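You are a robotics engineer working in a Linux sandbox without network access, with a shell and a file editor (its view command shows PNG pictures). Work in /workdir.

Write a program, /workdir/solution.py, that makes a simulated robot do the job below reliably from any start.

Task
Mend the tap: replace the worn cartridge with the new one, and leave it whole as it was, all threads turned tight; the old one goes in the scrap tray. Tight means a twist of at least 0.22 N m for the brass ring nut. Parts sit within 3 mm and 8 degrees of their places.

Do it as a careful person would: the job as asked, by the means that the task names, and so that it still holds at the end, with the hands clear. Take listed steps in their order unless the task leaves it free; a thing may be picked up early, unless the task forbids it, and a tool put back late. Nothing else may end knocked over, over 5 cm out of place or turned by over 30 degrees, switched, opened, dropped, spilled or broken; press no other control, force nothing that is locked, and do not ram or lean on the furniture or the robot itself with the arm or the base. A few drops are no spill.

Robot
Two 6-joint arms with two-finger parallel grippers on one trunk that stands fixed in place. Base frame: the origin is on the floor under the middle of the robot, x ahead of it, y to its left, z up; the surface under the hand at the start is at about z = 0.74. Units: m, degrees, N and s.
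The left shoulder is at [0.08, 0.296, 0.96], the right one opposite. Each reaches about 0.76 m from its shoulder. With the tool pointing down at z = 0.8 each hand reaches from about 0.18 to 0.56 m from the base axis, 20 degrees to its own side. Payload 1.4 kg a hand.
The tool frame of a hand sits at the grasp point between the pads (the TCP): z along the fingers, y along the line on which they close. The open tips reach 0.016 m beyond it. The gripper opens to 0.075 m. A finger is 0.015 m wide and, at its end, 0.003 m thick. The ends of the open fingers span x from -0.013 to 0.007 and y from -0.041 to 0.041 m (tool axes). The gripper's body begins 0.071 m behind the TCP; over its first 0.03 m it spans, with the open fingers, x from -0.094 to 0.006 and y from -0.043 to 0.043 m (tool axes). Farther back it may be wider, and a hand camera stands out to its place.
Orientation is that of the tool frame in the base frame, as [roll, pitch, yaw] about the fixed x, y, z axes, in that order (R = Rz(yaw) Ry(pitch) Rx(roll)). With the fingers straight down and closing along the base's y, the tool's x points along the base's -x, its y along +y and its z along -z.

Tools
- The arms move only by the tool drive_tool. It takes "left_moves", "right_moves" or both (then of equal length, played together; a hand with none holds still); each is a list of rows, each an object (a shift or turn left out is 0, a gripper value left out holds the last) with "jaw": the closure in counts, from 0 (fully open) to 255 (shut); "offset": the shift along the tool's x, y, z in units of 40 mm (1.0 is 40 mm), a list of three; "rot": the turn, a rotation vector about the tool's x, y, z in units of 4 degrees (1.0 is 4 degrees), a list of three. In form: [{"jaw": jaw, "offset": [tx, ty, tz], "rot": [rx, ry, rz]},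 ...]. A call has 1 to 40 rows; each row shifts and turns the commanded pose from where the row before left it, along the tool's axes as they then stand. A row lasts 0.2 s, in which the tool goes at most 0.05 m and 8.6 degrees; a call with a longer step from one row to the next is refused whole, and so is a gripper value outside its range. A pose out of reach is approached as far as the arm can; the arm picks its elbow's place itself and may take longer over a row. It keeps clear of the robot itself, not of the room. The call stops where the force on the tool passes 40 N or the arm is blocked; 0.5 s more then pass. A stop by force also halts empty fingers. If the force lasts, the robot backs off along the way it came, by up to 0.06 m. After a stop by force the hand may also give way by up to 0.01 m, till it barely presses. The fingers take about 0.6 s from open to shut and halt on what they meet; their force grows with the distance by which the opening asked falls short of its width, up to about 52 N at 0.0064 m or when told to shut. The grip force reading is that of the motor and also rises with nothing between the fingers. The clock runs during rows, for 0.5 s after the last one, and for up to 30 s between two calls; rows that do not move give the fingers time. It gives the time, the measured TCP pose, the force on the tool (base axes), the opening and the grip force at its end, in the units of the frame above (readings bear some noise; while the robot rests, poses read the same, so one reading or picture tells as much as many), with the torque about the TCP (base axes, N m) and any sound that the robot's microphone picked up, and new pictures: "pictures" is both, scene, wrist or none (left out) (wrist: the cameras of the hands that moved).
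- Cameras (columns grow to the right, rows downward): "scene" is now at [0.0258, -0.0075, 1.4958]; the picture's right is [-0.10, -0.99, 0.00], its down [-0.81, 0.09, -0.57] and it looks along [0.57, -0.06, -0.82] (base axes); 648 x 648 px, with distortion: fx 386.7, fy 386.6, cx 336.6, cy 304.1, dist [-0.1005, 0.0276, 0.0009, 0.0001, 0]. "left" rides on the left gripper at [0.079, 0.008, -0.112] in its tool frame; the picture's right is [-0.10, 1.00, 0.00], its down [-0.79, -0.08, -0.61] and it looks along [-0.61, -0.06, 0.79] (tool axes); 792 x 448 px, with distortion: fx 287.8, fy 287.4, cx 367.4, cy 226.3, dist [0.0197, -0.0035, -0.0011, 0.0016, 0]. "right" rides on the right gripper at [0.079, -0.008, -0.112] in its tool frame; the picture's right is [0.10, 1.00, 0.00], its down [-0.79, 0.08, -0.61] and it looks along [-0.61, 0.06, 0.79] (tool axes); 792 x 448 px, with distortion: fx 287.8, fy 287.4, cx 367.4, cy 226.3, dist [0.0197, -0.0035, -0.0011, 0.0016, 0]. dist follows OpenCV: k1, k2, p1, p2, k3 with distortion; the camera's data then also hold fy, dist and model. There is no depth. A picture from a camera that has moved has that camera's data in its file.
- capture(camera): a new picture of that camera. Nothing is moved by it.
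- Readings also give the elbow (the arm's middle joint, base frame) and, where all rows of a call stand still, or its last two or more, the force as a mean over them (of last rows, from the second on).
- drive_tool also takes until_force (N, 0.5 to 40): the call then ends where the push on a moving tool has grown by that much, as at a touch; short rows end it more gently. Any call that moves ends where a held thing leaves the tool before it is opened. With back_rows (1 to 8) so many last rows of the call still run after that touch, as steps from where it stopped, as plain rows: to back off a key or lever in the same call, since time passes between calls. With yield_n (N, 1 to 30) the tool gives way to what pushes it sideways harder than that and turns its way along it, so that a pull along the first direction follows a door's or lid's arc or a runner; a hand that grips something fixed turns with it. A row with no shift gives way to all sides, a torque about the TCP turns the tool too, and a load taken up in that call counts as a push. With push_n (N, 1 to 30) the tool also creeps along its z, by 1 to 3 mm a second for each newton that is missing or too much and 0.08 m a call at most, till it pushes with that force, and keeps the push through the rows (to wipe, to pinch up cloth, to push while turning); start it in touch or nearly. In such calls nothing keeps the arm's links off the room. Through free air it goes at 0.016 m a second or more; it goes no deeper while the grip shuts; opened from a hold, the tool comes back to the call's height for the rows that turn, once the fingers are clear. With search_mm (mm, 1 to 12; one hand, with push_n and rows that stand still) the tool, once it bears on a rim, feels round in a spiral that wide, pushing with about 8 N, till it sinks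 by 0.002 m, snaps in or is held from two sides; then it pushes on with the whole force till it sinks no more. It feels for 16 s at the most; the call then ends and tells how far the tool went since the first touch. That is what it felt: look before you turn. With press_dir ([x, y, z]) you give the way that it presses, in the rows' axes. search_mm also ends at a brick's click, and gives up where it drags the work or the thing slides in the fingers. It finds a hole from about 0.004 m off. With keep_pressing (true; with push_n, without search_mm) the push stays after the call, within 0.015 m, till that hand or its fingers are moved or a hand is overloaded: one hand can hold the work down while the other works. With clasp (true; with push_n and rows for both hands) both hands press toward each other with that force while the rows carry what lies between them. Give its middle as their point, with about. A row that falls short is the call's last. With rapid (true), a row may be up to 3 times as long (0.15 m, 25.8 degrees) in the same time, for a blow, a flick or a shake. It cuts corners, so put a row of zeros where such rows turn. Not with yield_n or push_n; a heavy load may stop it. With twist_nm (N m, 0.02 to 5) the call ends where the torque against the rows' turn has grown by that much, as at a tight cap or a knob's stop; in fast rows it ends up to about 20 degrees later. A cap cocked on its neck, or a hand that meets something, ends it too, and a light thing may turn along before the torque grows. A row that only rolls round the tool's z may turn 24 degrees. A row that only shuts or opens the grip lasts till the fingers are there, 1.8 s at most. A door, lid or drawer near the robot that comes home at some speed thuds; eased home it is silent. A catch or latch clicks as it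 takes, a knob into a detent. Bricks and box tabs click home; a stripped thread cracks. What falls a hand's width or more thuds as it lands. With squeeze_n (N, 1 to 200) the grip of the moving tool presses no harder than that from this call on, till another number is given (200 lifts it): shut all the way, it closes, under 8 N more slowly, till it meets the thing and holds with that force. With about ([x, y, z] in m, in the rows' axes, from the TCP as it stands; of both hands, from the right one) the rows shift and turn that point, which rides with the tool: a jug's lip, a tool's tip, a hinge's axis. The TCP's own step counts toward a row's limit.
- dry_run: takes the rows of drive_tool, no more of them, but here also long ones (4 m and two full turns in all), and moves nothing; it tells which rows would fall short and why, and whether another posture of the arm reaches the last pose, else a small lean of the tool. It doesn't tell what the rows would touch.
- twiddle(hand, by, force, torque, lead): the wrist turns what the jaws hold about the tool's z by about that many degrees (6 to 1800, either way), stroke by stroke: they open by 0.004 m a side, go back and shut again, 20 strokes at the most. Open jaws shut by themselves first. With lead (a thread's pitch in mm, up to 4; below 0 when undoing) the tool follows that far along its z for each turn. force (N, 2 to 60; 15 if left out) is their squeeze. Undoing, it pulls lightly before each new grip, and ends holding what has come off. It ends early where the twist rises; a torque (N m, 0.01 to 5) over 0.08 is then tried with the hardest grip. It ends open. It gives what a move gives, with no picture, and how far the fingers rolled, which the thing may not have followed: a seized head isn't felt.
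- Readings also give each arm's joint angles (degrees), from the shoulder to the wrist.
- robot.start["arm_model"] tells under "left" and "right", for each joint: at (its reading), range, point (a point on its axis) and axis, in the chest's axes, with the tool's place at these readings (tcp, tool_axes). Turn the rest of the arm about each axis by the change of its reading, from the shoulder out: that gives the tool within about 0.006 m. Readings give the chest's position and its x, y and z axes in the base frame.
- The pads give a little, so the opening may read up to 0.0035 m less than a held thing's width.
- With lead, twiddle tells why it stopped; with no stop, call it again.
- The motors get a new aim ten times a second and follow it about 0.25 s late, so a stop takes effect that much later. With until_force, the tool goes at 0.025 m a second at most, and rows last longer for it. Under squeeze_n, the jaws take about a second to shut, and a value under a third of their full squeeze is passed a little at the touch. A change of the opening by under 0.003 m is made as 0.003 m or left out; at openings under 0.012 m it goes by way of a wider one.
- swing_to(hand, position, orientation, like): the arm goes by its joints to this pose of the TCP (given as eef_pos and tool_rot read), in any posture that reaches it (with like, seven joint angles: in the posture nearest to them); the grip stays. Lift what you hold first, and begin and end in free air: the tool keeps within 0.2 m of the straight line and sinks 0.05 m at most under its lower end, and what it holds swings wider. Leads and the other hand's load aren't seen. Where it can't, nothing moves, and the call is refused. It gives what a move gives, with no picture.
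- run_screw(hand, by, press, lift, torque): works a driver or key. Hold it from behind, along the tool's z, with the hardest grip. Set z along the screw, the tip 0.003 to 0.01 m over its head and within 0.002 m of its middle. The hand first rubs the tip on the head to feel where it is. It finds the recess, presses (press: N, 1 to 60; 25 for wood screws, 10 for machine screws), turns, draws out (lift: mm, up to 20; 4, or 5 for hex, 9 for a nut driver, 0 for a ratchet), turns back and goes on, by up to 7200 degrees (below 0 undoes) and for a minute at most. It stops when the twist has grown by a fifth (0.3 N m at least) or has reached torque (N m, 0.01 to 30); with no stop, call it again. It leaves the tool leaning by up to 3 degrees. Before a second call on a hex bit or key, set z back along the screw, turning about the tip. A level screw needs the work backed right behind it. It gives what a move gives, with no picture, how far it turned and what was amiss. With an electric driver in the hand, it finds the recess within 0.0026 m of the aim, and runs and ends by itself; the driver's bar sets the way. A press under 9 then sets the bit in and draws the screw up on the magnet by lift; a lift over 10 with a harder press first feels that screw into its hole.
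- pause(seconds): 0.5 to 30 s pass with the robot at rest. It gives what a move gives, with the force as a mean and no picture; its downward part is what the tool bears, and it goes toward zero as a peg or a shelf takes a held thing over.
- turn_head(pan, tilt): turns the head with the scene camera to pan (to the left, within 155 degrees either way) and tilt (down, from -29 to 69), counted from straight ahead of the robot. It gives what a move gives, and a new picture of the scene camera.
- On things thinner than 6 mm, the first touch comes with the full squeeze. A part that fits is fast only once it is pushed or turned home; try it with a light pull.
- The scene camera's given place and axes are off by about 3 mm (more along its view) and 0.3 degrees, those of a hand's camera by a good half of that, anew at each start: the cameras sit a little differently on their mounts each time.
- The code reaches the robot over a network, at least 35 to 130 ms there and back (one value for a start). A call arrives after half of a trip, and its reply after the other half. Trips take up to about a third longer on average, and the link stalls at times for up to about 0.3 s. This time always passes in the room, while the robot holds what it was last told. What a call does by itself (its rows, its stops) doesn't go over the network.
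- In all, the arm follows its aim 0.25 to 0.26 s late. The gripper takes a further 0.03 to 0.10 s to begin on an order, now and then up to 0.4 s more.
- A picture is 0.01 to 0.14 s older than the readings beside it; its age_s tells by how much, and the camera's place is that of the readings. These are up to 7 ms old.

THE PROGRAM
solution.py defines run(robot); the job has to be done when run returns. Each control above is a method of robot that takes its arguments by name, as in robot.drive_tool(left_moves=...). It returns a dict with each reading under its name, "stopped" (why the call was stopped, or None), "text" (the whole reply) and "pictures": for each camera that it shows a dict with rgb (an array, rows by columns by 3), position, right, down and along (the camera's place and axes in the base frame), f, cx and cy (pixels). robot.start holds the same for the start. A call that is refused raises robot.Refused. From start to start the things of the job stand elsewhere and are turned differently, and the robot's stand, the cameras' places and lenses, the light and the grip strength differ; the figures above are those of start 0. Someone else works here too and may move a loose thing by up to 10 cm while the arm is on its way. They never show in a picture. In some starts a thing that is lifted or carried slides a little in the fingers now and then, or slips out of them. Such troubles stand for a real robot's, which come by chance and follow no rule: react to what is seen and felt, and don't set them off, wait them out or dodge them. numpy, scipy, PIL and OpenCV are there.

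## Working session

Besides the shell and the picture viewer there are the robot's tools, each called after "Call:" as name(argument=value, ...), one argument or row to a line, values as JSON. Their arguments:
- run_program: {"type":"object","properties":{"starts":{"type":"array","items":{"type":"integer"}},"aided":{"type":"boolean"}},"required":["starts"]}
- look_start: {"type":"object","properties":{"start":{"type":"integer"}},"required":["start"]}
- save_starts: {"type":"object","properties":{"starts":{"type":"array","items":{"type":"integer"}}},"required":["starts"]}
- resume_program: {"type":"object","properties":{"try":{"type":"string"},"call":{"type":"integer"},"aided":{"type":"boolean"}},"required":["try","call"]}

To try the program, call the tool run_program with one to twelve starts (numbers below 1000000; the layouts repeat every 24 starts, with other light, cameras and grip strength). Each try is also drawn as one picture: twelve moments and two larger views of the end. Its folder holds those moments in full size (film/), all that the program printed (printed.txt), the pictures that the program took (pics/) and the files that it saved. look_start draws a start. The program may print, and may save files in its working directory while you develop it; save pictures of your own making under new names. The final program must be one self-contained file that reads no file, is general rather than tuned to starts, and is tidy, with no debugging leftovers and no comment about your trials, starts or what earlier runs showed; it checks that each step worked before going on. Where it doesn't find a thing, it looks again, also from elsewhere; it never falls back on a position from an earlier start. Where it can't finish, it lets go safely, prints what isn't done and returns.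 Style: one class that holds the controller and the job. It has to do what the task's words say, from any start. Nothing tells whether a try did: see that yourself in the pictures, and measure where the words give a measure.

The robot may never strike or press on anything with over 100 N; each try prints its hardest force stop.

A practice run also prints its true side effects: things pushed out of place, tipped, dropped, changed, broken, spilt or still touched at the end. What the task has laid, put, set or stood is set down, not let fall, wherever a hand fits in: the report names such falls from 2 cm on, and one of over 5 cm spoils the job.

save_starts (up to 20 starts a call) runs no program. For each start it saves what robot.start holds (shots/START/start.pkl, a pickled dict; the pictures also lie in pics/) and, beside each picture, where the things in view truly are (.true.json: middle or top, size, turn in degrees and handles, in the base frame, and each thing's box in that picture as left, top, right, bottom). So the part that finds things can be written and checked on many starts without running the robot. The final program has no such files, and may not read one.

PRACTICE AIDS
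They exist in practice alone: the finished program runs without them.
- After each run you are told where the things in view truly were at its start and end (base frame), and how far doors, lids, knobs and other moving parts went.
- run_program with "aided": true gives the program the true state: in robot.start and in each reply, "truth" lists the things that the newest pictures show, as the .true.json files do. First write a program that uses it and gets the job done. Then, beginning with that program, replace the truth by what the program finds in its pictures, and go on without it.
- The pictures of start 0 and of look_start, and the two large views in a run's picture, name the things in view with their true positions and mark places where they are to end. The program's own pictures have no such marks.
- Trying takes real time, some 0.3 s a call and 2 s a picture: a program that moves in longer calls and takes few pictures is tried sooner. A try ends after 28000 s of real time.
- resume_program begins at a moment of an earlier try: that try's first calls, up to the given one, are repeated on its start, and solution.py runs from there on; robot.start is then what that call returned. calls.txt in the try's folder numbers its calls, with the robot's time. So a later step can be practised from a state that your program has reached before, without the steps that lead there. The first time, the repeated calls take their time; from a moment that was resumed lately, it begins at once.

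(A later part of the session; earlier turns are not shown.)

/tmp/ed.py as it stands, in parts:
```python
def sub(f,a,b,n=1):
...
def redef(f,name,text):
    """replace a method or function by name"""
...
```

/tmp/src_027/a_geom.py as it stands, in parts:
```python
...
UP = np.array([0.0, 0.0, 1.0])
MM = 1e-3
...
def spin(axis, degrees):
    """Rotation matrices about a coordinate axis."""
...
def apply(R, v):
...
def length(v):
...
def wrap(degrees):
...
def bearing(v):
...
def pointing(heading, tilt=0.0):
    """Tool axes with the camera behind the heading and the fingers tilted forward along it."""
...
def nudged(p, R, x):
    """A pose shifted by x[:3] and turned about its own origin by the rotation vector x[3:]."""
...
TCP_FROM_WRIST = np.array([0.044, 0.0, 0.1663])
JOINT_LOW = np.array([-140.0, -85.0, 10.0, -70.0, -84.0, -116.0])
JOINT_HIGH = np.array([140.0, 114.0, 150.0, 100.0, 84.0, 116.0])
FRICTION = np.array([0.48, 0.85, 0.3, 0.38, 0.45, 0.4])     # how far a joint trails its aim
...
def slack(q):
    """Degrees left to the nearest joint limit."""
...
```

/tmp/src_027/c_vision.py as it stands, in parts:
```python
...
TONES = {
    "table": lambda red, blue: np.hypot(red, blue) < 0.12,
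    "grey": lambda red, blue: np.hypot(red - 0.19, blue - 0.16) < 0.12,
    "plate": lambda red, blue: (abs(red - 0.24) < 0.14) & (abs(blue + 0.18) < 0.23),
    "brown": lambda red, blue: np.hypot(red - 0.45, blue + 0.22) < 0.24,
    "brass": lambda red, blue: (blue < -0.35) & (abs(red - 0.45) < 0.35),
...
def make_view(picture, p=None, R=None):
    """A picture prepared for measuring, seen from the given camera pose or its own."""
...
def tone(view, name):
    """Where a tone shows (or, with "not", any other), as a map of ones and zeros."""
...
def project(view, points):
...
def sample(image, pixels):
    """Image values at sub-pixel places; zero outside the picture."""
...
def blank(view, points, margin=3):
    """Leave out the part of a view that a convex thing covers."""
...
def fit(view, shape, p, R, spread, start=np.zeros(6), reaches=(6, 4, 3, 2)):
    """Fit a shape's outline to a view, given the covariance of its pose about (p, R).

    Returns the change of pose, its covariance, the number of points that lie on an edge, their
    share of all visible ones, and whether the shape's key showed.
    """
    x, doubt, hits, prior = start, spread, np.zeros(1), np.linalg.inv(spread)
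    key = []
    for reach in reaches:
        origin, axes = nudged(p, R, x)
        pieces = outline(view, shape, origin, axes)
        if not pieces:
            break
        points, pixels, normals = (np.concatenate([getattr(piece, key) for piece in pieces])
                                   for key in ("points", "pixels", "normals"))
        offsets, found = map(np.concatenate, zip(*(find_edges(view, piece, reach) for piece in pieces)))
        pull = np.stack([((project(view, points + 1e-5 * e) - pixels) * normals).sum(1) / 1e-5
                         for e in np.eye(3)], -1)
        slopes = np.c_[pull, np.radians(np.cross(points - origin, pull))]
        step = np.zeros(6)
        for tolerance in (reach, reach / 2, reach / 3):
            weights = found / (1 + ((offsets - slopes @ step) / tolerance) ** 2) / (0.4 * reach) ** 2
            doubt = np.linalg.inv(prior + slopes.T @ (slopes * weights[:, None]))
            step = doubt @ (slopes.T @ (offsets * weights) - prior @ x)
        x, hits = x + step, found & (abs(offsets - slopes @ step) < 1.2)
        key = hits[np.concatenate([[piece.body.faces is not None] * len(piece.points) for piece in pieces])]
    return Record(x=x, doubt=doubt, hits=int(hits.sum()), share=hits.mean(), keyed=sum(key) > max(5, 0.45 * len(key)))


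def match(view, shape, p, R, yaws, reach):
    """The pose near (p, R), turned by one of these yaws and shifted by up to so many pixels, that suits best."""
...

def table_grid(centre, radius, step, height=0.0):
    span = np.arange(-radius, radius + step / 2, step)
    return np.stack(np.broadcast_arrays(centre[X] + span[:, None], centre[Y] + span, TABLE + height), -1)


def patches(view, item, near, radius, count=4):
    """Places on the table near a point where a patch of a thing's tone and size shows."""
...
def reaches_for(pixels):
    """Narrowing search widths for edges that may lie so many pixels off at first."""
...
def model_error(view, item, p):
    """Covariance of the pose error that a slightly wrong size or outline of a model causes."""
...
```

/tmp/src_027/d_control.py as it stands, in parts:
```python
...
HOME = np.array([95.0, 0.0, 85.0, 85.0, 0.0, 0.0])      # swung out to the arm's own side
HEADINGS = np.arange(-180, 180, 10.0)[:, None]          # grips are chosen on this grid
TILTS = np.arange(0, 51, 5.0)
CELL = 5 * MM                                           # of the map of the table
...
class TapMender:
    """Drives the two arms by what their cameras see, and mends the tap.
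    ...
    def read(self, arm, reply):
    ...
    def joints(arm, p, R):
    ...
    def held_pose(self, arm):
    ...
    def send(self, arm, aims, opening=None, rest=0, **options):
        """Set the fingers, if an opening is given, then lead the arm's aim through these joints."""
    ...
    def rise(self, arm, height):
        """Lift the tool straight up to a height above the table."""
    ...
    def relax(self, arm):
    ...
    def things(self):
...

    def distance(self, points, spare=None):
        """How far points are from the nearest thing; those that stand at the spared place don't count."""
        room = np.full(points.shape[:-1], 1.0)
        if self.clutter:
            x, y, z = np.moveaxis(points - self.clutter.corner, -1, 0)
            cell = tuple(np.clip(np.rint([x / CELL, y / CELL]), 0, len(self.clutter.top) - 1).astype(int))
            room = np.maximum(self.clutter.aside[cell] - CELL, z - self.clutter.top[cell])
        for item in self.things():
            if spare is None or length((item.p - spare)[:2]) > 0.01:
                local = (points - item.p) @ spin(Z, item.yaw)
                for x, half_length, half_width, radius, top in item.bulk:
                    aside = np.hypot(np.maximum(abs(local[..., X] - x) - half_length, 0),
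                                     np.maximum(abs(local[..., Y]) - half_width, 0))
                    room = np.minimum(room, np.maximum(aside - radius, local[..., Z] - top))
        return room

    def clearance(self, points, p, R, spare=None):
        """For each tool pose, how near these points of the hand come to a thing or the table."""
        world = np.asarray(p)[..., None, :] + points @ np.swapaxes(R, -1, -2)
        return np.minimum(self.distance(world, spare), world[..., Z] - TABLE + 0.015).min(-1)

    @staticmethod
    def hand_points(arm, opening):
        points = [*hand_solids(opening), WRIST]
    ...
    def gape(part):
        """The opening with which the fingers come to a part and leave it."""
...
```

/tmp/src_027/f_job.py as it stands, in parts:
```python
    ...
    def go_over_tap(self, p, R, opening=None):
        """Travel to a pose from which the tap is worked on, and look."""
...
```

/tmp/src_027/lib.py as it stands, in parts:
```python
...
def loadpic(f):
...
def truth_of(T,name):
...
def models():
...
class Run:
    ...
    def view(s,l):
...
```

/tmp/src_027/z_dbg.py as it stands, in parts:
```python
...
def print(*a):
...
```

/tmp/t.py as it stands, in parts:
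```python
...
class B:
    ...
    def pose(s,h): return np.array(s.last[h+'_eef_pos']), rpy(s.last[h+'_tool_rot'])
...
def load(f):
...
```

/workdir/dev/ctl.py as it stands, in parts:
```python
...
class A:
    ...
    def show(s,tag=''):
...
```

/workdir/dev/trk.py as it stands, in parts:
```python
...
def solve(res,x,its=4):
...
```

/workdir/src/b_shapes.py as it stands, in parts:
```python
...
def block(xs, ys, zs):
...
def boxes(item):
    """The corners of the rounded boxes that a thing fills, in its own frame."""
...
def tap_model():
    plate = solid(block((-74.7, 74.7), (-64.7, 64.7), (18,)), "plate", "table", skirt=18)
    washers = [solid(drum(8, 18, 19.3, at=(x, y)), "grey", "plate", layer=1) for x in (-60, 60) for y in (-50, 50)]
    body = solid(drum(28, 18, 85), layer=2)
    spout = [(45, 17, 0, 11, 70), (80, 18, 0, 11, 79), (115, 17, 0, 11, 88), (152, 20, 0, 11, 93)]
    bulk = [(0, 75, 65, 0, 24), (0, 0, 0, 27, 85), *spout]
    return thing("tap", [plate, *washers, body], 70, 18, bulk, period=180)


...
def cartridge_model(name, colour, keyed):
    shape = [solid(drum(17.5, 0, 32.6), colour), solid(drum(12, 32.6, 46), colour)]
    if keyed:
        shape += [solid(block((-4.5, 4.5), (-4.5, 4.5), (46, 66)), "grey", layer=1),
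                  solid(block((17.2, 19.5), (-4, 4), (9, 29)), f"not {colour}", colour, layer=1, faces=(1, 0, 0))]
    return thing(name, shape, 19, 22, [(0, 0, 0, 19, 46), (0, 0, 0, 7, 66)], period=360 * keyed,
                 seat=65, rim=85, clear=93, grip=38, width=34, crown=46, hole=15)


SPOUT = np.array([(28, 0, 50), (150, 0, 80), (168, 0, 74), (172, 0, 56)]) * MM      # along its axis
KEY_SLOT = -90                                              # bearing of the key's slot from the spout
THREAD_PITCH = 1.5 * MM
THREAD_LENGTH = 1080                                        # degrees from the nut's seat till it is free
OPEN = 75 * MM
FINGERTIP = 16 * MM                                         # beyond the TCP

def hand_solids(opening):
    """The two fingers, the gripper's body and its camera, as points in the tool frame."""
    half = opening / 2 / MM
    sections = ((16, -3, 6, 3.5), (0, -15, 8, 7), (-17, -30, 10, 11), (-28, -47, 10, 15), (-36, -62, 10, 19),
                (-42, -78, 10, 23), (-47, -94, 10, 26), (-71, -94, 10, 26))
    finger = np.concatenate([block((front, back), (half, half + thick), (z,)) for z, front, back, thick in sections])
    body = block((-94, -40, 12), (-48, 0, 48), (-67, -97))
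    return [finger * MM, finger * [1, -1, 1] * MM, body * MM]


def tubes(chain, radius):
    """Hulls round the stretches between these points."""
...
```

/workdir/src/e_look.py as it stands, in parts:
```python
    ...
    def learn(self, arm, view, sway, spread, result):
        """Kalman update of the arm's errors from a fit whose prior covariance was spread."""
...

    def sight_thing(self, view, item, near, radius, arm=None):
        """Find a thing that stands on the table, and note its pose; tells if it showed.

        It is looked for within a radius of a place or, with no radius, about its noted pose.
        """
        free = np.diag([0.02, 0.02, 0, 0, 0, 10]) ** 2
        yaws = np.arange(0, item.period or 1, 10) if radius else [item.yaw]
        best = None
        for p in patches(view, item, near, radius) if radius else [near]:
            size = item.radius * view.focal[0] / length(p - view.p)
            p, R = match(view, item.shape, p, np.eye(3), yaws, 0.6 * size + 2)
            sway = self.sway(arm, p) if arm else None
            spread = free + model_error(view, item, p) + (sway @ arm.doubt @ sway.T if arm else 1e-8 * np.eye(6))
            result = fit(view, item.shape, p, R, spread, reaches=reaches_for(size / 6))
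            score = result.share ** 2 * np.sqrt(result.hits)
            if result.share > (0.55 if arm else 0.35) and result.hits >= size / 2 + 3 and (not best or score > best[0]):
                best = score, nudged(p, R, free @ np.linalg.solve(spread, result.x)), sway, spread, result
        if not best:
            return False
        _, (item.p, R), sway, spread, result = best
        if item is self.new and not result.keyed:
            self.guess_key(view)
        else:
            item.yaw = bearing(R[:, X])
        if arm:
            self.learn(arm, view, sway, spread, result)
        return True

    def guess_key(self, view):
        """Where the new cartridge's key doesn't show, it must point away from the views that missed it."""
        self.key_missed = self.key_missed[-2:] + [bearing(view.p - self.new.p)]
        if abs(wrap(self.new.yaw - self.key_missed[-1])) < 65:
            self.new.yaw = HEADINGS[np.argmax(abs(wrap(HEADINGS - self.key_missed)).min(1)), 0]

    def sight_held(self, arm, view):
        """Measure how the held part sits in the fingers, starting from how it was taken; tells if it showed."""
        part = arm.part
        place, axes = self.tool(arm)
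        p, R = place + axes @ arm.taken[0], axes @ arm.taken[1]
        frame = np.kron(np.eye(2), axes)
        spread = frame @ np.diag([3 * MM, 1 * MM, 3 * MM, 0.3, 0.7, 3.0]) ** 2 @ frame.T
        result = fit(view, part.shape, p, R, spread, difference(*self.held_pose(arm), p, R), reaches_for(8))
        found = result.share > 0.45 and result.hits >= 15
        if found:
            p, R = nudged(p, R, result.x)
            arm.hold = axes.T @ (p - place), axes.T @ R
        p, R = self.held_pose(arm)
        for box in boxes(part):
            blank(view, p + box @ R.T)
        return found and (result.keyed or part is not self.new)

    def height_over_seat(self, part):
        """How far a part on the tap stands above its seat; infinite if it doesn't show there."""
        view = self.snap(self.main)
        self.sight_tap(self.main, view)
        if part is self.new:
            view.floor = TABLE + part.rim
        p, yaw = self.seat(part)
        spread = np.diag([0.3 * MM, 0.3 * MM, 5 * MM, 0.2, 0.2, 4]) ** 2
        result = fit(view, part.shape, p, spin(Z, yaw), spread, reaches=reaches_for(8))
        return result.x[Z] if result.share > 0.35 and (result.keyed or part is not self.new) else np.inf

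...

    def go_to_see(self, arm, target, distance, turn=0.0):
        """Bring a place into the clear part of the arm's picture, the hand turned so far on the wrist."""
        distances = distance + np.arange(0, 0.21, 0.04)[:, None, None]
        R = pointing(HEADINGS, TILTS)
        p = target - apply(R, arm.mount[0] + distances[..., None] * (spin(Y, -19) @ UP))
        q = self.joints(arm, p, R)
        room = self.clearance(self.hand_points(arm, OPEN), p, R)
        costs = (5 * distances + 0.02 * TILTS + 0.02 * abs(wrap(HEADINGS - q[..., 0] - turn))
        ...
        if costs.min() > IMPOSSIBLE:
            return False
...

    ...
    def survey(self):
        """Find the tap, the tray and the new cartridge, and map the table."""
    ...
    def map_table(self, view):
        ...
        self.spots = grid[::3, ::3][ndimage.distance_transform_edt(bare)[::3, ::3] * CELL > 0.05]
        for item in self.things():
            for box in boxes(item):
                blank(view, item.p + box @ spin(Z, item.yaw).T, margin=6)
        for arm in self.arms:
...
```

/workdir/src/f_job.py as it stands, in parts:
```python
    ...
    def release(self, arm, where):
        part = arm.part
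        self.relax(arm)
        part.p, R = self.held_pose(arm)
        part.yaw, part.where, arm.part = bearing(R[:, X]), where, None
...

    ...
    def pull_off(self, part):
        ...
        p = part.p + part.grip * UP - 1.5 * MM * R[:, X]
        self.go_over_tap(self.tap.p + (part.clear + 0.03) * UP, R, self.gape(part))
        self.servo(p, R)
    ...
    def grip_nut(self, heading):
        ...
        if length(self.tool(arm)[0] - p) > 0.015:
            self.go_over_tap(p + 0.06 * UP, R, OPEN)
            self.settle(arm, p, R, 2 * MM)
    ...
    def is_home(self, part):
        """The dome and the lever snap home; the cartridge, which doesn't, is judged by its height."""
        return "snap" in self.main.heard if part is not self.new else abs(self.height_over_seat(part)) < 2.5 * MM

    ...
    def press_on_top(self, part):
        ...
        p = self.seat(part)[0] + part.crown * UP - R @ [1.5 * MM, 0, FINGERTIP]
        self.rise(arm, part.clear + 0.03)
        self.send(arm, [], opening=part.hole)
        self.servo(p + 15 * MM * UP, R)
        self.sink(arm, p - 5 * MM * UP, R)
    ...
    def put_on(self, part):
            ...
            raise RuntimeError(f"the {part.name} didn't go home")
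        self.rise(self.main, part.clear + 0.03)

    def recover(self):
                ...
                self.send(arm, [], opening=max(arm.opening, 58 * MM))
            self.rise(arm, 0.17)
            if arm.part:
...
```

View /tmp/m.png

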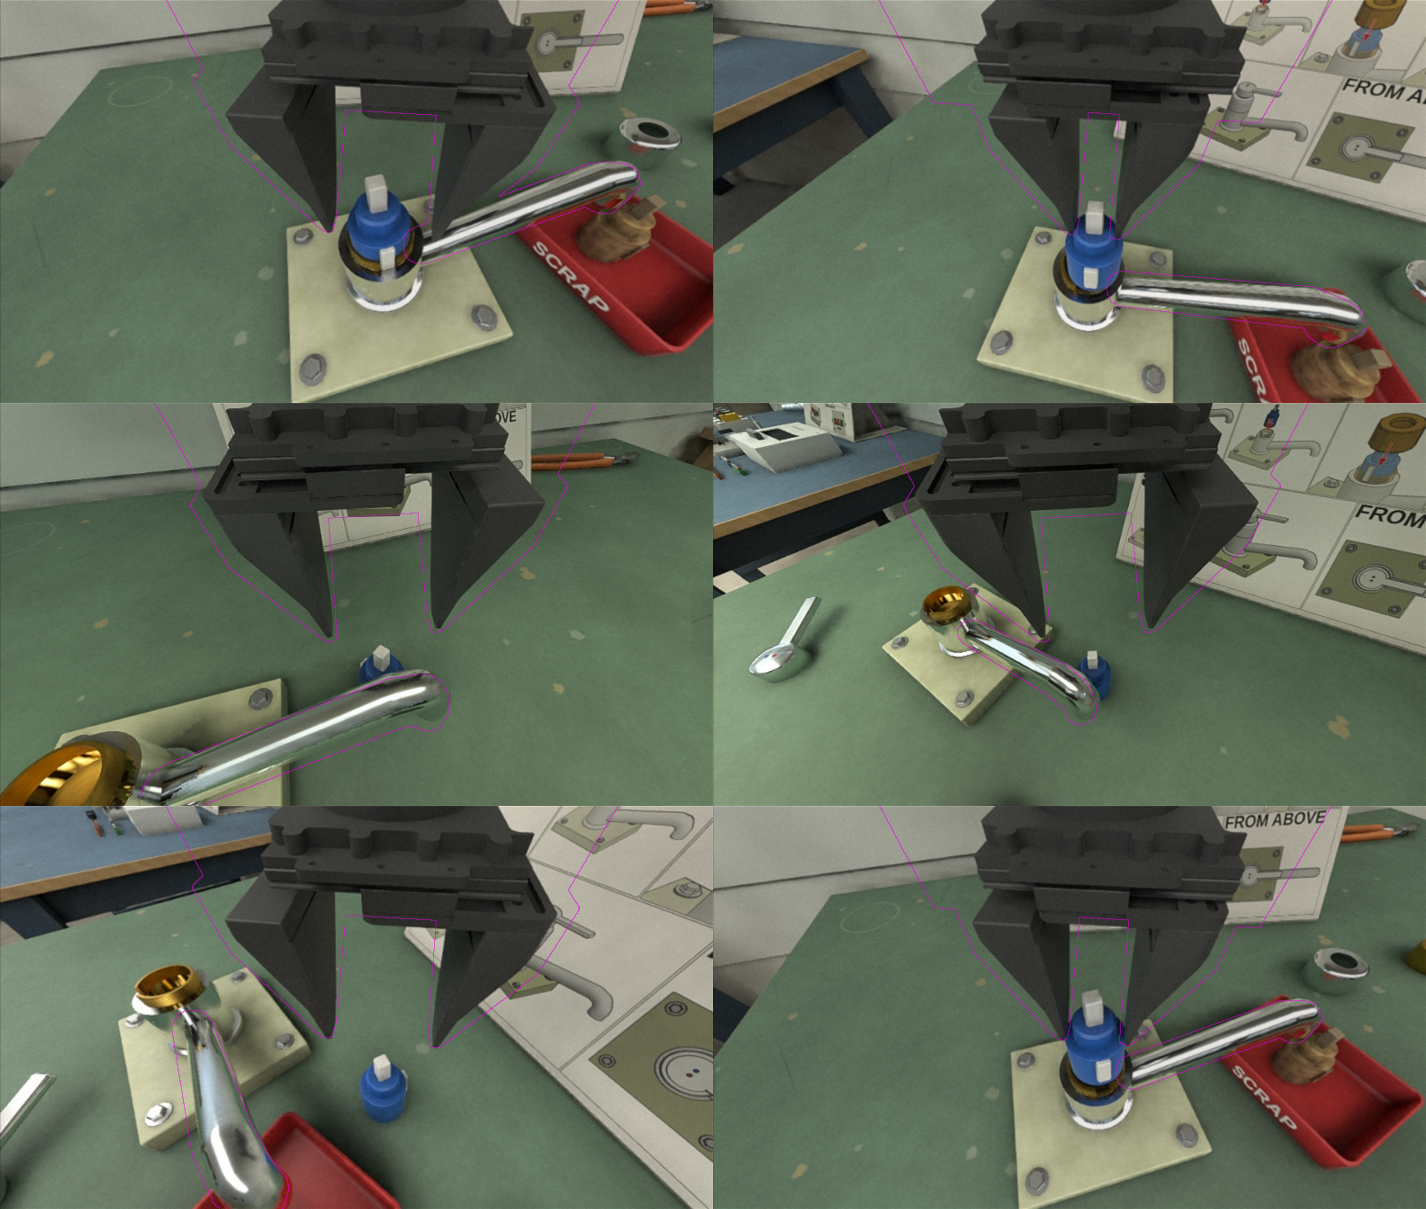

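```bash
cd /workdir; cat > /tmp/e1.py <<'E'
exec(open('/tmp/ed.py').read())
sub('a_geom.py',"[-140.0, -85.0, 10.0, -70.0,","[-140.0, -85.0, 20.0, -70.0,")
sub('a_geom.py',"150.0, 100.0, 84.0","150.0, 97.0, 84.0")
redef('b_shapes.py','hand_solids','''
def hand_solids(opening):
    """The fingers' ends and roots and the gripper's body, as points in the tool frame."""
    half = opening / 2 / MM
    sections = [block((front, back), (half, half + thick), (z,)) for z, front, back, thick in (
        (16, -3, 6, 3.5), (0, -15, 8, 7), (-17, -30, 10, 11), (-28, -47, 10, 15), (-36, -62, 10, 19),
        (-42, -78, 10, 23), (-47, -94, 10, 26), (-71, -94, 10, 26))]
    fingers = [np.concatenate(piece) * [1, side, 1] for piece in (sections[:4], sections[3:]) for side in (1, -1)]
    return [points * MM for points in (*fingers, block((-94, -40, 12), (-48, 0, 48), (-67, -97)))]
''')
sub('b_shapes.py',"grip=38, width=34","grip=40.5, width=34")
sub('b_shapes.py',"OPEN = 75 * MM","OVER_TAP = 168 * MM                                         # height at which the empty hand clears the tap\nOPEN = 75 * MM")
sub('c_vision.py',"""    Returns the change of pose, its covariance, the number of points that lie on an edge, their
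    share of all visible ones, and whether the shape's key showed.
""","""    Returns the change of pose, its covariance, the number of points that lie on an edge and
    their share of all visible ones.
""")
sub('c_vision.py',"    key = []\n","")
sub('c_vision.py',"""        key = hits[np.concatenate([[piece.body.faces is not None] * len(piece.points) for piece in pieces])]
""","")
sub('c_vision.py',", keyed=sum(key) > max(5, 0.45 * len(key)))",")")
sub('c_vision.py',"def table_grid(",'''def find_key(view, p, R=np.eye(3)):
    """The bearing, in the axes R, of the pale key on the blue cartridge at p; None if it doesn't show."""
    bearings = bearing((view.p - p) @ R) + np.arange(-68, 69, 2)
    side = apply(spin(Z, bearings)[:, None], block((18,), (0,), range(13, 26, 3)) * MM)
    pale, blue = (sample(tone(view, name), project(view, p + side @ R.T)).mean(1) for name in ("not blue", "blue"))
    apart = abs(bearings[:, None] - bearings)
    key, flanks = apart < 13, (apart > 19) & (apart < 41)
    scores = (key @ pale / key.sum(1)) * (flanks @ blue / flanks.sum(1))
    return bearings[scores > scores.max() - 0.03].mean() if scores.max() > 0.6 else None


def table_grid(''')
redef('e_look.py','sight_thing','''
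    def sight_thing(self, view, item, near, radius, arm=None):
        """Find a thing that stands on the table, and note its pose; tells if it showed.

        It is looked for within a radius of a place or, with no radius, about its noted pose.
        """
        if item is not self.tap and self.tap.p is not None:
            for stretch in tubes(self.tap.p + SPOUT @ spin(Z, self.tap.yaw).T, 12 * MM):
                blank(view, stretch, margin=1)
        free = np.diag([0.02, 0.02, 0, 0, 0, 10]) ** 2
        yaws = np.arange(0, item.period or 1, 10) if radius else [item.yaw]
        best = None
        for p in patches(view, item, near, radius) if radius else [near]:
            size = item.radius * view.focal[0] / length(p - view.p)
            p, R = match(view, item.shape, p, np.eye(3), yaws, 0.6 * size + 2)
            sway = self.sway(arm, p) if arm else None
            spread = free + model_error(view, item, p) + (sway @ arm.doubt @ sway.T if arm else 1e-8 * np.eye(6))
            result = fit(view, item.shape, p, R, spread, reaches=reaches_for(size / 6))
            key = find_key(view, p + result.x[:3]) if item is self.new else 0.0
            if key:
                R = spin(Z, key)
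                result = fit(view, item.shape, p, R, spread, np.r_[result.x[:3], 0, 0, 0], (3, 2, 2))
            score = result.share ** 2 * np.sqrt(result.hits)
            if result.share > (0.55 if arm else 0.35) and result.hits >= size / 3 + 5 and (not best or score > best[0]):
                best = score, nudged(p, R, free @ np.linalg.solve(spread, result.x)), sway, spread, result, key
        if not best:
            return False
        _, (item.p, R), sway, spread, result, key = best
        if key is None:
            self.guess_key(view)
        else:
            item.yaw = bearing(R[:, X])
        if arm:
            self.learn(arm, view, sway, spread, result)
        return True
''')
sub('e_look.py',"< 65:","< 55:")
sub('e_look.py',"""        for box in boxes(part):
            blank(view, p + box @ R.T)
        return found and (result.keyed or part is not self.new)""","""        if part is self.new:
            key = find_key(view, p, R)
            found = found and key is not None and abs(wrap(key)) < 15
        for box in boxes(part):
            blank(view, p + box @ R.T)
        return found""")
sub('e_look.py',"if result.share > 0.35 and (result.keyed or part is not self.new) else","if result.share > 0.35 else")
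sub('f_job.py',"self.go_over_tap(self.tap.p + (part.clear + 0.03) * UP, R, self.gape(part))","self.go_over_tap(self.tap.p + OVER_TAP * UP, R, self.gape(part))")
sub('f_job.py',"self.go_over_tap(p + 0.06 * UP, R, OPEN)","self.go_over_tap(self.tap.p + OVER_TAP * UP, R, OPEN)")
sub('f_job.py',"""        self.rise(arm, part.clear + 0.03)
        self.send(arm, [], opening=part.hole)
""","""        self.rise(arm, OVER_TAP)
        self.go_over_tap(self.tap.p + OVER_TAP * UP, R, part.hole)
""")
sub('f_job.py',"""        self.relax(arm)
        self.rise(arm, part.clear + 0.03)""","""        self.relax(arm)
        self.rise(arm, OVER_TAP)""")
sub('f_job.py',"self.rise(self.main, part.clear + 0.03)","self.rise(self.main, OVER_TAP)")
sub('f_job.py',"abs(self.height_over_seat(part)) < 2.5 * MM","abs(self.height_over_seat(part)) < 4.5 * MM")
sub('f_job.py',"self.rise(arm, 0.17)","self.rise(arm, OVER_TAP)")
E
python3 /tmp/e1.py; cat > /tmp/t15.py <<'E'
exec(open('/workdir/src/lib.py').read())
import copy,sys
J=TapMender.__new__(TapMender); M=models()
rows=[]
for d in sorted(glob.glob('/workdir/runs/02[5-7]*')):
    try: r=Run(os.path.basename(d))
    except: continue
    for l in r.looks:
        if l['kind']=='sight_thing' and l['item'].name=='new cartridge':
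            t=truth_of(l['truth'],'new cartridge')
            if not t or t[2]>5: continue
            arm=copy.deepcopy(l['arm'])
            v=r.view(l) if arm else make_view(loadpic(r.files[l['pic']-1]))
            J.tap=l['tap']; J.new=copy.deepcopy(M['new cartridge']); J.new.yaw=l['item'].yaw; J.key_missed=[]
            ok=J.sight_thing(v,J.new,*l['args'],arm)
            rel=wrap(t[1]-bearing(v.p-t[0]))
            rows.append((abs(rel),os.path.basename(d),l['pic'],'arm' if arm else 'scene',ok,not J.key_missed,wrap(J.new.yaw-t[1])))
        elif l['kind']=='sight_held' and l['arm'].part.name=='new cartridge':
            t=truth_of(l['truth'],'new cartridge'); arm=copy.deepcopy(l['arm']); v=r.view(l)
            if not t or not hasattr(arm,'taken'): continue
            J.new=arm.part; ok=J.sight_held(arm,v)
            rows.append((abs(wrap(t[1]-bearing(v.p-t[0]))),os.path.basename(d),l['pic'],'held',True,ok,wrap(bearing(J.held_pose(arm)[1][:,0])-t[1])))
rows.sort()
print(len(rows))
for r in rows:
    a,d,k,kind,ok,keyed,e=r
    if not ok or (keyed and abs(e)>4) or (not keyed and a<75): print('%.0f'%a,d,k,kind,ok,keyed,'%.1f'%e)
print('keyed',sum(r[5] and r[4] for r in rows),'max angle',max(r[0] for r in rows if r[5] and r[4]))
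E
python3 /tmp/t15.py
```

```text
623
1 027_start9 73 arm False True -4.0
3 027_start5 127 held True False 9.2
8 027_start9 70 arm False True -4.0
15 027_start9 37 arm True True -91.9
18 027_start2 1 scene True False -148.0
21 027_start9 74 scene True False -159.0
37 027_start13 41 arm True False -146.0
51 027_start17 57 held True False -179.1
51 027_start9 71 arm False True -4.0
53 027_start17 58 held True False -179.2
69 027_start17 45 arm False True -131.0
71 027_start17 117 arm True True 4.2
71 027_start17 121 arm True True 4.7
74 027_start17 101 arm True True 4.0
74 027_start17 113 arm True True 4.7
101 027_start5 58 arm True True -177.7
103 025_start9 33 arm True True -26.9
103 025_start9 35 arm True True -27.2
103 025_start9 34 arm True True -27.4
103 025_start9 31 arm True True -25.4
110 027_start9 72 arm False True -4.0
112 027_start9 35 arm True True -34.0
113 025_start9 30 arm True True 41.6
123 025_start9 32 arm True True 49.9
123 027_start5 59 arm True True 170.0
123 027_start9 36 arm True True 50.4
131 027_start17 79 arm True True 60.9
132 027_start17 83 arm True True 63.4
132 027_start17 71 arm True True 63.1
133 027_start17 126 arm True True -60.5
134 027_start13 44 arm True True -56.3
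134 027_start17 90 arm True True -62.4
135 027_start13 45 arm True True -56.8
135 027_start13 46 held True True -59.0
135 027_start17 114 arm True True -63.2
136 027_start13 43 arm True True -60.3
137 027_start17 44 arm True True -155.7
145 027_start17 70 arm True True -72.3
145 027_start17 110 arm True True -72.8
145 027_start17 154 arm True True -72.5
145 027_start17 102 arm True True -72.3
145 027_start17 118 arm True True -73.0
145 027_start17 94 arm True True -74.1
145 027_start17 150 arm True True -73.1
145 027_start17 130 arm True True -72.6
146 027_start17 106 arm True True -73.2
147 027_start17 50 held True True -144.0
148 027_start17 49 arm True True -143.3
149 027_start17 48 arm True True -144.6
154 027_start13 42 arm True True -77.2
156 027_start17 47 arm True True -135.7
159 025_start9 1 scene True True -82.3
159 027_start9 1 scene True True -84.9
159 027_start13 49 arm True True 82.7
163 027_start7 1 scene False True -37.0
173 027_start17 59 arm True True -97.0
174 027_start7 98 arm True True -95.6
174 027_start7 203 arm True True -91.9
174 027_start7 209 arm True True -92.6
174 027_start7 76 arm True True -93.4
keyed 273 max angle 174.26469345418838
```

```bash
cd /workdir; cat > /tmp/t16.py <<'E'
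exec(open('/workdir/src/lib.py').read())
import copy,sys
J=TapMender.__new__(TapMender); M=models()
_fk=find_key; cache=[]; last={}
B=np.arange(-80,81,2); RS=(16.5,17,17.5,18,19)
def find_key(view,p,R=np.eye(3)):
    b0=bearing((view.p-p)@R); out={}
    for r in RS:
        px=project(view,p+apply(spin(Z,b0+B)[:,None],block((r,),(0,),range(13,26,3))*MM)@R.T)
        out[r]=dict(red=sample(view.red,px),blue=sample(view.blue,px),open=sample(view.open,px),lum=sample(view.rgb,px).sum(-1))
    last['o']=(out,bearing(view.p-p),p); return None
seen=set()
for d in sorted(glob.glob('/workdir/runs/02[5-7]*')):
    try: r=Run(os.path.basename(d))
    except: continue
    for l in r.looks:
        last.clear()
        if l['kind']=='sight_thing' and l['item'].name=='new cartridge':
            t=truth_of(l['truth'],'new cartridge')
            if not t or t[2]>5: continue
            arm=copy.deepcopy(l['arm'])
            v=r.view(l) if arm else make_view(loadpic(r.files[l['pic']-1]))
            J.tap=l['tap']; J.new=copy.deepcopy(M['new cartridge']); J.new.yaw=l['item'].yaw; J.key_missed=[]
            ok=J.sight_thing(v,J.new,*l['args'],arm); kind='arm' if arm else 'scene'
            if not ok or length(last['o'][2]-J.new.p)>0.02: continue
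        elif l['kind']=='sight_held' and l['arm'].part.name=='new cartridge':
            t=truth_of(l['truth'],'new cartridge'); arm=copy.deepcopy(l['arm']); v=r.view(l)
            if not t or not hasattr(arm,'taken'): continue
            J.new=arm.part; ok=J.sight_held(arm,v); kind='held'
        else: continue
        cache.append((os.path.basename(d),l['pic'],kind,last['o'][0],wrap(t[1]-last['o'][1])))
pickle.dump(cache,open('/tmp/keys.pkl','wb'))
E
python3 /tmp/t16.py; cat > /tmp/t17.py <<'E'
exec(open('/workdir/src/lib.py').read())
C=pickle.load(open('/tmp/keys.pkl','rb')); B=np.arange(-80,81,2)
def run(r,lim,mode):
    S=[]
    for d,k,kind,o,rel in C:
        o=o[r]; m=abs(B)<=lim; b=B[m]
        bl=TONES['blue'](o['red'],o['blue']); tb=TONES['table'](o['red'],o['blue'])
        pale={'nb':~bl,'nbt':~bl&~tb,'grey':TONES['grey'](o['red'],o['blue']),'pale':(o['red']>0.08)&~bl}[mode]
        pale=(pale*o['open']).mean(1)[m]; blue=(bl*o['open']).mean(1)[m]
        ap=abs(b[:,None]-b); key,fl=ap<13,(ap>19)&(ap<41)
        sc=(key@pale/key.sum(1))*(fl@blue/fl.sum(1)); est=b[sc>sc.max()-0.03].mean()
        S.append((sc.max(),est,rel))
    return np.array(S)
for mode in ('nb','nbt','grey','pale'):
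  for r,lim in ((17,56),(17.5,60),(18,64),(18,72),(19,76)):
    S=run(r,lim,mode); good=abs(wrap(S[:,1]-S[:,2]))<20; a=abs(S[:,2])
    print(mode,r,lim,'false top',np.sort(S[~good,0])[-4:],'true<50 low',np.sort(S[a<50,0])[:6],'50-65',np.sort(S[(a>50)&(a<65),0])[:4],'65-80 hit',(S[(a>65)&(a<80),0]>0.5).mean().round(2))
E
python3 /tmp/t17.py
```

```text
nb 17 56 false top [0.22 0.23 0.23 0.28] true<50 low [0.44 0.66 0.67 0.8  0.8  0.8 ] 50-65 [0.43 1.   1.   1.  ] 65-80 hit 0.0
nb 17.5 60 false top [0.34 0.46 0.46 0.8 ] true<50 low [0.41 0.55 0.66 0.79 0.8  0.8 ] 50-65 [0.97 1.   1.   1.  ] 65-80 hit 0.46
nb 18 64 false top [0.94 0.94 0.95 1.  ] true<50 low [0.39 0.55 0.62 0.63 0.63 0.64] 50-65 [1. 1. 1. 1.] 65-80 hit 0.9
nb 18 72 false top [1. 1. 1. 1.] true<50 low [0.39 0.51 0.62 0.63 0.63 0.64] 50-65 [1. 1. 1. 1.] 65-80 hit 1.0
nb 19 76 false top [1. 1. 1. 1.] true<50 low [0.34 0.35 0.56 0.57 0.59 0.59] 50-65 [0.85 0.85 1.   1.  ] 65-80 hit 1.0
nbt 17 56 false top [0.12 0.12 0.17 0.23] true<50 low [0.44 0.54 0.56 0.66 0.67 0.68] 50-65 [0.43 1.   1.   1.  ] 65-80 hit 0.0
nbt 17.5 60 false top [0.34 0.46 0.46 0.8 ] true<50 low [0.41 0.49 0.52 0.55 0.61 0.66] 50-65 [0.97 1.   1.   1.  ] 65-80 hit 0.46
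nbt 18 64 false top [0.94 0.94 0.95 1.  ] true<50 low [0.37 0.39 0.4  0.5  0.55 0.6 ] 50-65 [0.97 0.98 1.   1.  ] 65-80 hit 0.9
nbt 18 72 false top [1. 1. 1. 1.] true<50 low [0.39 0.51 0.62 0.63 0.63 0.64] 50-65 [0.94 0.95 0.97 0.98] 65-80 hit 1.0
nbt 19 76 false top [1. 1. 1. 1.] true<50 low [0.34 0.35 0.56 0.56 0.57 0.59] 50-65 [0.7  0.7  0.7  0.72] 65-80 hit 1.0
grey 17 56 false top [0. 0. 0. 0.] true<50 low [0.18 0.18 0.29 0.32 0.33 0.35] 50-65 [0.   0.54 0.57 0.57] 65-80 hit 0.0
grey 17.5 60 false top [0. 0. 0. 0.] true<50 low [0.16 0.18 0.28 0.29 0.3  0.3 ] 50-65 [0.34 0.93 0.93 0.95] 65-80 hit 0.0
grey 18 64 false top [0.   0.   0.   0.03] true<50 low [0.13 0.15 0.17 0.17 0.23 0.24] 50-65 [0.85 0.87 0.88 0.88] 65-80 hit 0.0
grey 18 72 false top [0.03 0.03 0.11 0.17] true<50 low [0.13 0.15 0.17 0.17 0.23 0.24] 50-65 [0.85 0.86 0.86 0.88] 65-80 hit 0.12
grey 19 76 false top [0.11 0.17 0.37 0.65] true<50 low [0.06 0.07 0.07 0.09 0.12 0.13] 50-65 [0.44 0.44 0.46 0.47] 65-80 hit 0.39
pale 17 56 false top [0. 0. 0. 0.] true<50 low [0.4  0.6  0.65 0.71 0.8  0.8 ] 50-65 [0.   0.57 0.6  0.66] 65-80 hit 0.0
pale 17.5 60 false top [0. 0. 0. 0.] true<50 low [0.39 0.53 0.6  0.75 0.79 0.8 ] 50-65 [0.43 0.95 0.95 0.95] 65-80 hit 0.0
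pale 18 64 false top [0.03 0.03 0.03 0.47] true<50 low [0.38 0.47 0.55 0.62 0.62 0.64] 50-65 [0.96 0.96 0.96 0.98] 65-80 hit 0.0
pale 18 72 false top [0.03 0.03 0.2  0.2 ] true<50 low [0.38 0.45 0.55 0.55 0.62 0.62] 50-65 [0.96 0.96 0.96 0.98] 65-80 hit 0.24
pale 19 76 false top [0.92 0.92 0.95 1.  ] true<50 low [0.33 0.34 0.49 0.49 0.5  0.51] 50-65 [0.75 0.75 0.75 0.76] 65-80 hit 0.39
```

```bash
cd /workdir; cat > /tmp/e1.py <<'E'
exec(open('/tmp/ed.py').read())
sub('c_vision.py','''    "plate": lambda''','''    "pale": lambda red, blue: (red > 0.08) & (blue - red < 0.55),
    "plate": lambda''')
sub('c_vision.py',"np.arange(-68, 69, 2)","np.arange(-60, 61, 2)")
sub('c_vision.py',"block((18,), (0,)","block((17.5,), (0,)")
sub('c_vision.py','("not blue", "blue"))','("pale", "blue"))')
sub('c_vision.py',"scores.max() > 0.6 else","scores.max() > 0.35 else")
sub('e_look.py',"< 55:","< 50:")
E
python3 /tmp/e1.py; sed -i 's/a<75/a<55/' /tmp/t15.py; python3 /tmp/t15.py; python3 /tmp/t5.py | cut -c1-220
```

```text
623
1 027_start9 73 arm False True -4.0
3 027_start5 127 held True False 9.2
8 027_start9 70 arm False True -4.0
51 027_start17 57 held True False -179.1
51 027_start9 71 arm False True -4.0
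53 027_start17 58 held True False -179.2
110 027_start9 72 arm False True -4.0
163 027_start7 1 scene False True -37.0
keyed 190 max angle 68.63295792533589
0 left -90 2060 [0.1  0.11 0.3 ] 0.4s leve -90,5 0.1 dome -10,5 0.0 ring -10,5 0.2 worn -10,5 0.0 new  0,5 0.0 | new -70,40 1.2 tray -50,5 13.5 | new 70,50 1.0 tray 0,5 0.0
1 left -90 1930 [0.08 0.11 0.37] 0.4s leve -90,5 0.1 dome -10,5 0.0 ring -10,5 0.2 worn -10,5 0.0 new  0,5 0.0 | new -50,20 0.3 tray -40,50 1.2 | new 30,5 0.0 tray 120,5 0.2
2 left -91 2047 [0.09 0.1  0.34] 0.4s leve -110,0 0.6 dome 0,10 0.1 ring 0,10 0.4 worn 0,10 0.1 new  0,10 0.1 | new -50,25 0.4 tray -50,5 13.5 | new 30,5 0.0 tray 0,5 0.0
3 left -90 1870 [0.1  0.36] 0.4s leve -90,5 0.2 dome -10,5 0.0 ring -10,5 0.2 worn -10,5 0.0 new  0,5 0.0 | new -30,50 0.9 tray -60,50 1.4 | new 0,45 0.8 tray 0,5 0.0
4 left -90 1871 [0.09 0.1  0.4 ] 0.4s leve -90,5 0.2 dome 0,5 0.0 ring 0,5 0.2 worn 0,5 0.0 new  0,5 0.0 | new -40,30 0.5 tray -30,5 0.0 | new 20,5 0.0 tray 50,15 0.2
5 left -90 1918 [0.1  0.11 0.34] 0.4s leve -90,5 0.2 dome -10,5 0.0 ring -10,5 0.2 worn -10,5 0.0 new  0,5 0.0 | new -70,40 0.8 tray -50,5 13.5 | new 100,5 13.6 tray 10,10 0.1
6 left -90 1970 [0.1  0.1  0.31] 0.4s leve -90,5 0.2 dome 0,5 0.0 ring 0,5 0.2 worn 0,5 0.0 new  0,5 0.0 | new -10,5 0.0 tray -50,30 0.5 | new 60,35 0.6 tray 20,5 0.0Traceback (most recent call last):
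  File "/tmp/t5.py", line 9, in <module>
    t0=time.time(); J.survey(); a=J.main
                    ~~~~~~~~^^
  File "<string>", line 464, in survey
RuntimeError: the new cartridge is nowhere to be seen
```

```bash
cd /workdir; cat > /tmp/e1.py <<'E'
exec(open('/tmp/ed.py').read())
sub('e_look.py',"        if item is not self.tap and self.tap.p is not None:\n","        if arm:\n")
E
python3 /tmp/e1.py; python3 /tmp/t5.py | cut -c1-220 | tail -17 | sed 's/\[[^]]*\]//'
```

```text
7 left -90 2139  0.5s leve -90,5 0.2 dome 10,5 0.0 ring 10,5 0.2 worn 10,5 0.0 new  0,5 0.0 | new 0,5 0.8 tray -50,40 0.7 | new 0,0 14.2 tray 10,5 0.0
8 left -90 2173  0.4s leve -90,5 0.2 dome -10,5 0.0 ring -10,5 0.2 worn -10,5 0.0 new  0,5 0.0 | new -30,45 0.8 tray -40,5 13.5 | new 30,35 0.6 tray 10,20 0.3
9 right -135 1251  0.5s leve -100,5 0.8 dome 10,10 0.1 ring 70,5 0.3 worn 10,5 0.0 new  -40,5 0.2 | new -50,5 13.5 tray 170,0 14.0 | new -20,5 0.0 tray -10,45 0.8
10 left -90 1802  0.4s leve -90,5 0.2 dome -10,5 0.0 ring -10,5 0.2 worn -10,5 0.0 new  0,5 0.0 | new -40,15 0.2 tray -40,5 13.5 | new 20,10 0.1 tray 0,25 0.5
11 left -90 1921  0.4s leve -90,5 0.2 dome 10,5 0.0 ring 10,5 0.2 worn 10,5 0.0 new  0,5 0.0 | new -30,20 0.4 tray -50,5 0.0 | new 30,20 0.3 tray 50,5 0.0
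12 left -90 2056  0.4s leve -90,5 0.2 dome 0,5 0.0 ring 0,5 0.2 worn 0,5 0.0 new  0,5 0.0 | new -30,15 0.2 tray -40,45 0.8 | new 40,15 0.2 tray 20,10 0.2
13 left -90 2120  0.4s leve -90,5 0.2 dome 10,5 0.0 ring 10,5 0.2 worn 10,5 0.0 new  0,5 0.0 | new -30,5 0.0 tray -30,40 0.7 | new 50,25 0.4 tray 30,25 0.4
14 left -90 2012  0.4s leve -90,5 0.1 dome -10,5 0.0 ring -10,5 0.2 worn -10,5 0.0 new  0,5 0.0 | new -20,35 0.8 tray -40,5 13.5 | new 30,20 0.3 tray 10,20 0.4
15 left -45 1587  0.4s leve -40,5 0.3 dome 50,5 0.0 ring 50,5 0.2 worn 50,5 0.0 new  50,5 0.1 | new 40,0 11.9 tray -20,20 0.3 | new 40,0 15.5 tray 30,50 1.0
16 left -90 2130  0.4s leve -90,5 0.2 dome -10,5 0.0 ring -10,5 0.2 worn -10,5 0.0 new  0,5 0.0 | new -50,40 0.7 tray -60,5 13.5 | new 30,5 0.0 tray 0,5 0.0
17 left -90 1989  0.4s leve -90,5 0.2 dome -10,5 0.0 ring -10,5 0.2 worn -10,5 0.0 new  0,5 0.0 | new -10,40 12.5 tray -50,5 13.5 | new -10,40 12.8 tray 0,15 0.2
18 left -90 2079  0.4s leve -90,5 0.2 dome 10,5 0.0 ring 10,5 0.2 worn 10,5 0.0 new  0,5 0.0 | new -30,20 0.3 tray -50,10 0.1 | new 40,30 0.5 tray 30,5 0.0
19 left -90 1911  0.4s leve -90,5 0.2 dome -10,5 0.0 ring -10,5 0.2 worn -10,5 0.0 new  0,5 0.0 | new -40,20 0.8 tray -40,5 13.5 | new 60,35 1.4 tray 10,25 0.4
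20 left -91 2167  0.5s leve -90,5 0.2 dome -10,5 0.0 ring -10,5 0.2 worn -10,5 0.0 new  0,5 0.0 | new -30,25 0.8 tray -50,5 0.0 | new 50,25 0.4 tray 50,5 0.0
21 left -90 2079  0.5s leve -90,5 0.2 dome -10,5 0.0 ring -10,5 0.2 worn -10,5 0.0 new  0,5 0.0 | new -130,5 0.2 tray -50,25 0.4 | new 80,30 0.6 tray 20,5 0.0
22 left -90 2003  0.5s leve -80,10 0.5 dome -10,10 0.1 ring -10,10 0.4 worn -60,5 0.1 new  0,10 0.1 | new 0,50 0.9 tray -50,45 0.8 | new 10,50 1.0 tray 10,5 0.0
23 left -90 2003  0.5s leve -90,5 0.2 dome -10,5 0.0 ring -10,5 0.2 worn -10,5 0.0 new  0,5 0.0 | new -50,20 0.3 tray -50,50 13.3 | new 30,5 0.0 tray 20,15 0.2
```

```bash
cd /workdir; cat > /tmp/e1.py <<'E'
exec(open('/tmp/ed.py').read())
sub('b_shapes.py',"""    spout = [(45, 17, 0, 11, 70), (80, 18, 0, 11, 79), (115, 17, 0, 11, 88), (152, 20, 0, 11, 93)]
    bulk = [(0, 75, 65, 0, 24), (0, 0, 0, 27, 85), *spout]
""","""    bulk = [(0, 75, 65, 0, 24), (0, 0, 0, 27, 85)]
""")
sub('b_shapes.py',"KEY_SLOT = -90 ","SPOUT_RADIUS = 11 * MM\nKEY_SLOT = -90 ")
redef('d_control.py','distance','''
    def distance(self, points, spare=None):
        """How far points are from the nearest thing, counting the room beneath it as taken.

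        Things that stand at the spared place don't count.
        """
        x, y, z = np.moveaxis((points - self.tap.p) @ spin(Z, self.tap.yaw), -1, 0)
        along = np.clip(x, *SPOUT[[0, -1], X])
        over = np.maximum(z - np.interp(along, SPOUT[:-1, X], SPOUT[:-1, Z]), 0)
        room = np.sqrt((x - along) ** 2 + y ** 2 + over ** 2) - SPOUT_RADIUS
        if self.clutter:
            x, y, z = np.moveaxis(points - self.clutter.corner, -1, 0)
            cell = tuple(np.clip(np.rint([x / CELL, y / CELL]), 0, len(self.clutter.top) - 1).astype(int))
            room = np.minimum(room, np.maximum(self.clutter.aside[cell] - CELL, z - self.clutter.top[cell]))
        for item in self.things():
            if spare is None or length((item.p - spare)[:2]) > 0.01:
                local = (points - item.p) @ spin(Z, item.yaw)
                for x, half_length, half_width, radius, top in item.bulk:
                    aside = np.hypot(np.maximum(abs(local[..., X] - x) - half_length, 0),
                                     np.maximum(abs(local[..., Y]) - half_width, 0))
                    room = np.minimum(room, np.maximum(aside - radius, local[..., Z] - top))
        return room
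''')
sub('e_look.py',"""            for stretch in tubes(self.tap.p + SPOUT @ spin(Z, self.tap.yaw).T, 12 * MM):
                blank(view, stretch, margin=1)
""","""            self.blank_spout(view, margin=2)
""")
sub('e_look.py',"    def sight_thing(",'''    def blank_spout(self, view, margin):
        for stretch in tubes(self.tap.p + SPOUT @ spin(Z, self.tap.yaw).T, SPOUT_RADIUS):
            blank(view, stretch, margin)

    def sight_thing(''')
sub('e_look.py',"""        for item in self.things():
            for box in boxes(item):
                blank(view, item.p""","""        self.blank_spout(view, margin=8)
        for item in self.things():
            for box in boxes(item):
                blank(view, item.p""")
E
python3 /tmp/e1.py; cat > /tmp/t18.py <<'E'
exec(open('/workdir/src/lib.py').read())
np.set_printoptions(precision=0,linewidth=250)
def job(i):
    o=pickle.load(open(glob.glob(f'/workdir/runs/02[01]_start{i}/survey.pkl')[0],'rb'))
    rb=Record(start=pickle.load(open(f'/workdir/shots/{i}/start.pkl','rb')),turn_head=lambda **k:o)
    J=TapMender(rb)
    for a in J.arms: a.q=a.motor=HOME*[a.side,1,1,1,1,1]
    J.survey(); return J
if __name__=='__main__':
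  for i in (15,17,7,22):
    J=job(i); print(i,'tapyaw',J.tap.yaw,((J.new.p-J.tap.p)@spin(Z,J.tap.yaw))*1e3,length((J.new.p-J.main.base)[:2]),bearing(J.new.p-J.main.base))
    a=J.main; R=pointing(HEADINGS,TILTS); p=J.new.p+J.new.grip*UP
    room=J.clearance(J.hand_points(a,J.gape(J.new)),p,R,spare=J.new.p)*1e3; sl=np.minimum(slack(J.joints(a,p,R)),slack(J.joints(a,p+0.03*UP,R)))
    for h,r,s in zip(HEADINGS[:,0],room,sl):
        if (r[s>0]>-3).any(): print(h,' '.join('%3d'%x if y>0 else '  .' for x,y in zip(r,s)))
E
python3 /tmp/t18.py
```

```text
15 tapyaw 315.015823576764 [128.  27.   0.] 0.37784665037801174 29.788256105098316
40.0   2   0  -5  -7 -10 -10 -10 -10 -10  -9  -9
50.0   2  -4  -7  -7  -6 -10 -10 -10  -9  -8  -9
17 tapyaw 269.69038295195315 [134. -31.   0.] 0.44170793413627674 -24.132520859301486
-20.0  -5  -6  -7  -9 -10 -10  -8  -5  -2  -3  -3
-10.0  -8  -9 -10 -10  -8  -5  -2   0   2   0  -2
0.0  -9  -8  -6  -4  -3   0   0   0  -4  -6   0
10.0  -7  -9 -10 -10  -8  -7  -3  -6  -7   0   0
7 tapyaw 270.16070346691134 [155.  37.   0.] 0.4834081688643895 -12.84102890894628
-30.0   .   0  -2  -4  -7 -10 -10  -9 -10 -10  -9
-20.0   .   5   2  -1  -4  -8 -10 -10  -9  -8  -9
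-10.0   .  10   7   4   0  -1  -4  -4  -6  -8 -10
0.0   .  13   9   6   2  -1  -5  -8 -10 -10  -9
10.0   .   5   2   0  -3  -6 -10 -10  -9 -10  -9
20.0   .  -1  -4  -7 -10  -9 -10 -10  -9  -8  -9
22 tapyaw 270.01808030865334 [162. -47.   0.] 0.4773913789364591 -26.05913161389959
-140.0   5   6   4   2   .   .   .   .   .   .   .
-60.0  -8  -8  -9 -10 -10  -8  -7  -6  -4  -3  -2
-50.0  -7  -8 -10 -10  -9  -7  -6  -4  -2   0   1
-40.0   . -10 -10  -8  -7  -5  -3  -1   0   3   4
-30.0   .  -8  -7  -9  -6  -2   0   2   5   7   7
-20.0   .  -6  -8  -9  -5   0   3   8  10  12  11
-10.0  -6  -9 -10  -6  -1   3   8  12  16  16  16
0.0 -10  -8  -5  -1   3   7  12  17  19  22  21
10.0  -5  -2   0   2   5   9  10  12  17  21  20
20.0  -5  -5  -6  -4  -1   1   7  13  16  16  15
30.0  -4  -6  -7  -5  -1   2   5   9  11  10  10
40.0  -8  -8  -7  -7  -4  -1   0   3   6   5   4
50.0  -7  -8 -10 -10  -9  -7  -5  -3   0   2   1
60.0  -9 -10 -10 -10 -10  -8  -7  -6  -4  -3  -1
```

```bash
cd /workdir; cat > /tmp/t19.py <<'E'
__name__='x'; exec(open('/tmp/t18.py').read())
J=job(17); a=J.main; R=pointing(0,40); p=J.new.p+J.new.grip*UP
P=J.hand_points(a,J.gape(J.new)); W=p+P@R.T; d=J.distance(W,J.new.p)
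for k in np.argsort(d)[:6]: print(P[k]*1e3,((W[k]-J.tap.p)@spin(Z,J.tap.yaw))*1e3,d[k]*1e3)
E
python3 /tmp/t19.py
```

```text
[-78.  52. -42.] [ 82.   1. 123.] -4.8338059330209955
[-94.  55. -47.] [ 79.  10. 137.] 2.001317695853249
[-62.  48. -36.] [ 86.  -7. 108.] 2.2284369103885324
[-94.  48. -67.] [ 86.  -3. 152.] 5.247012999506167
[ -3. -32.  16.] [167. -19.  30.] 7.7398472386586565
[ -3. -29.  16.] [163. -19.  30.] 7.758760575789385
```

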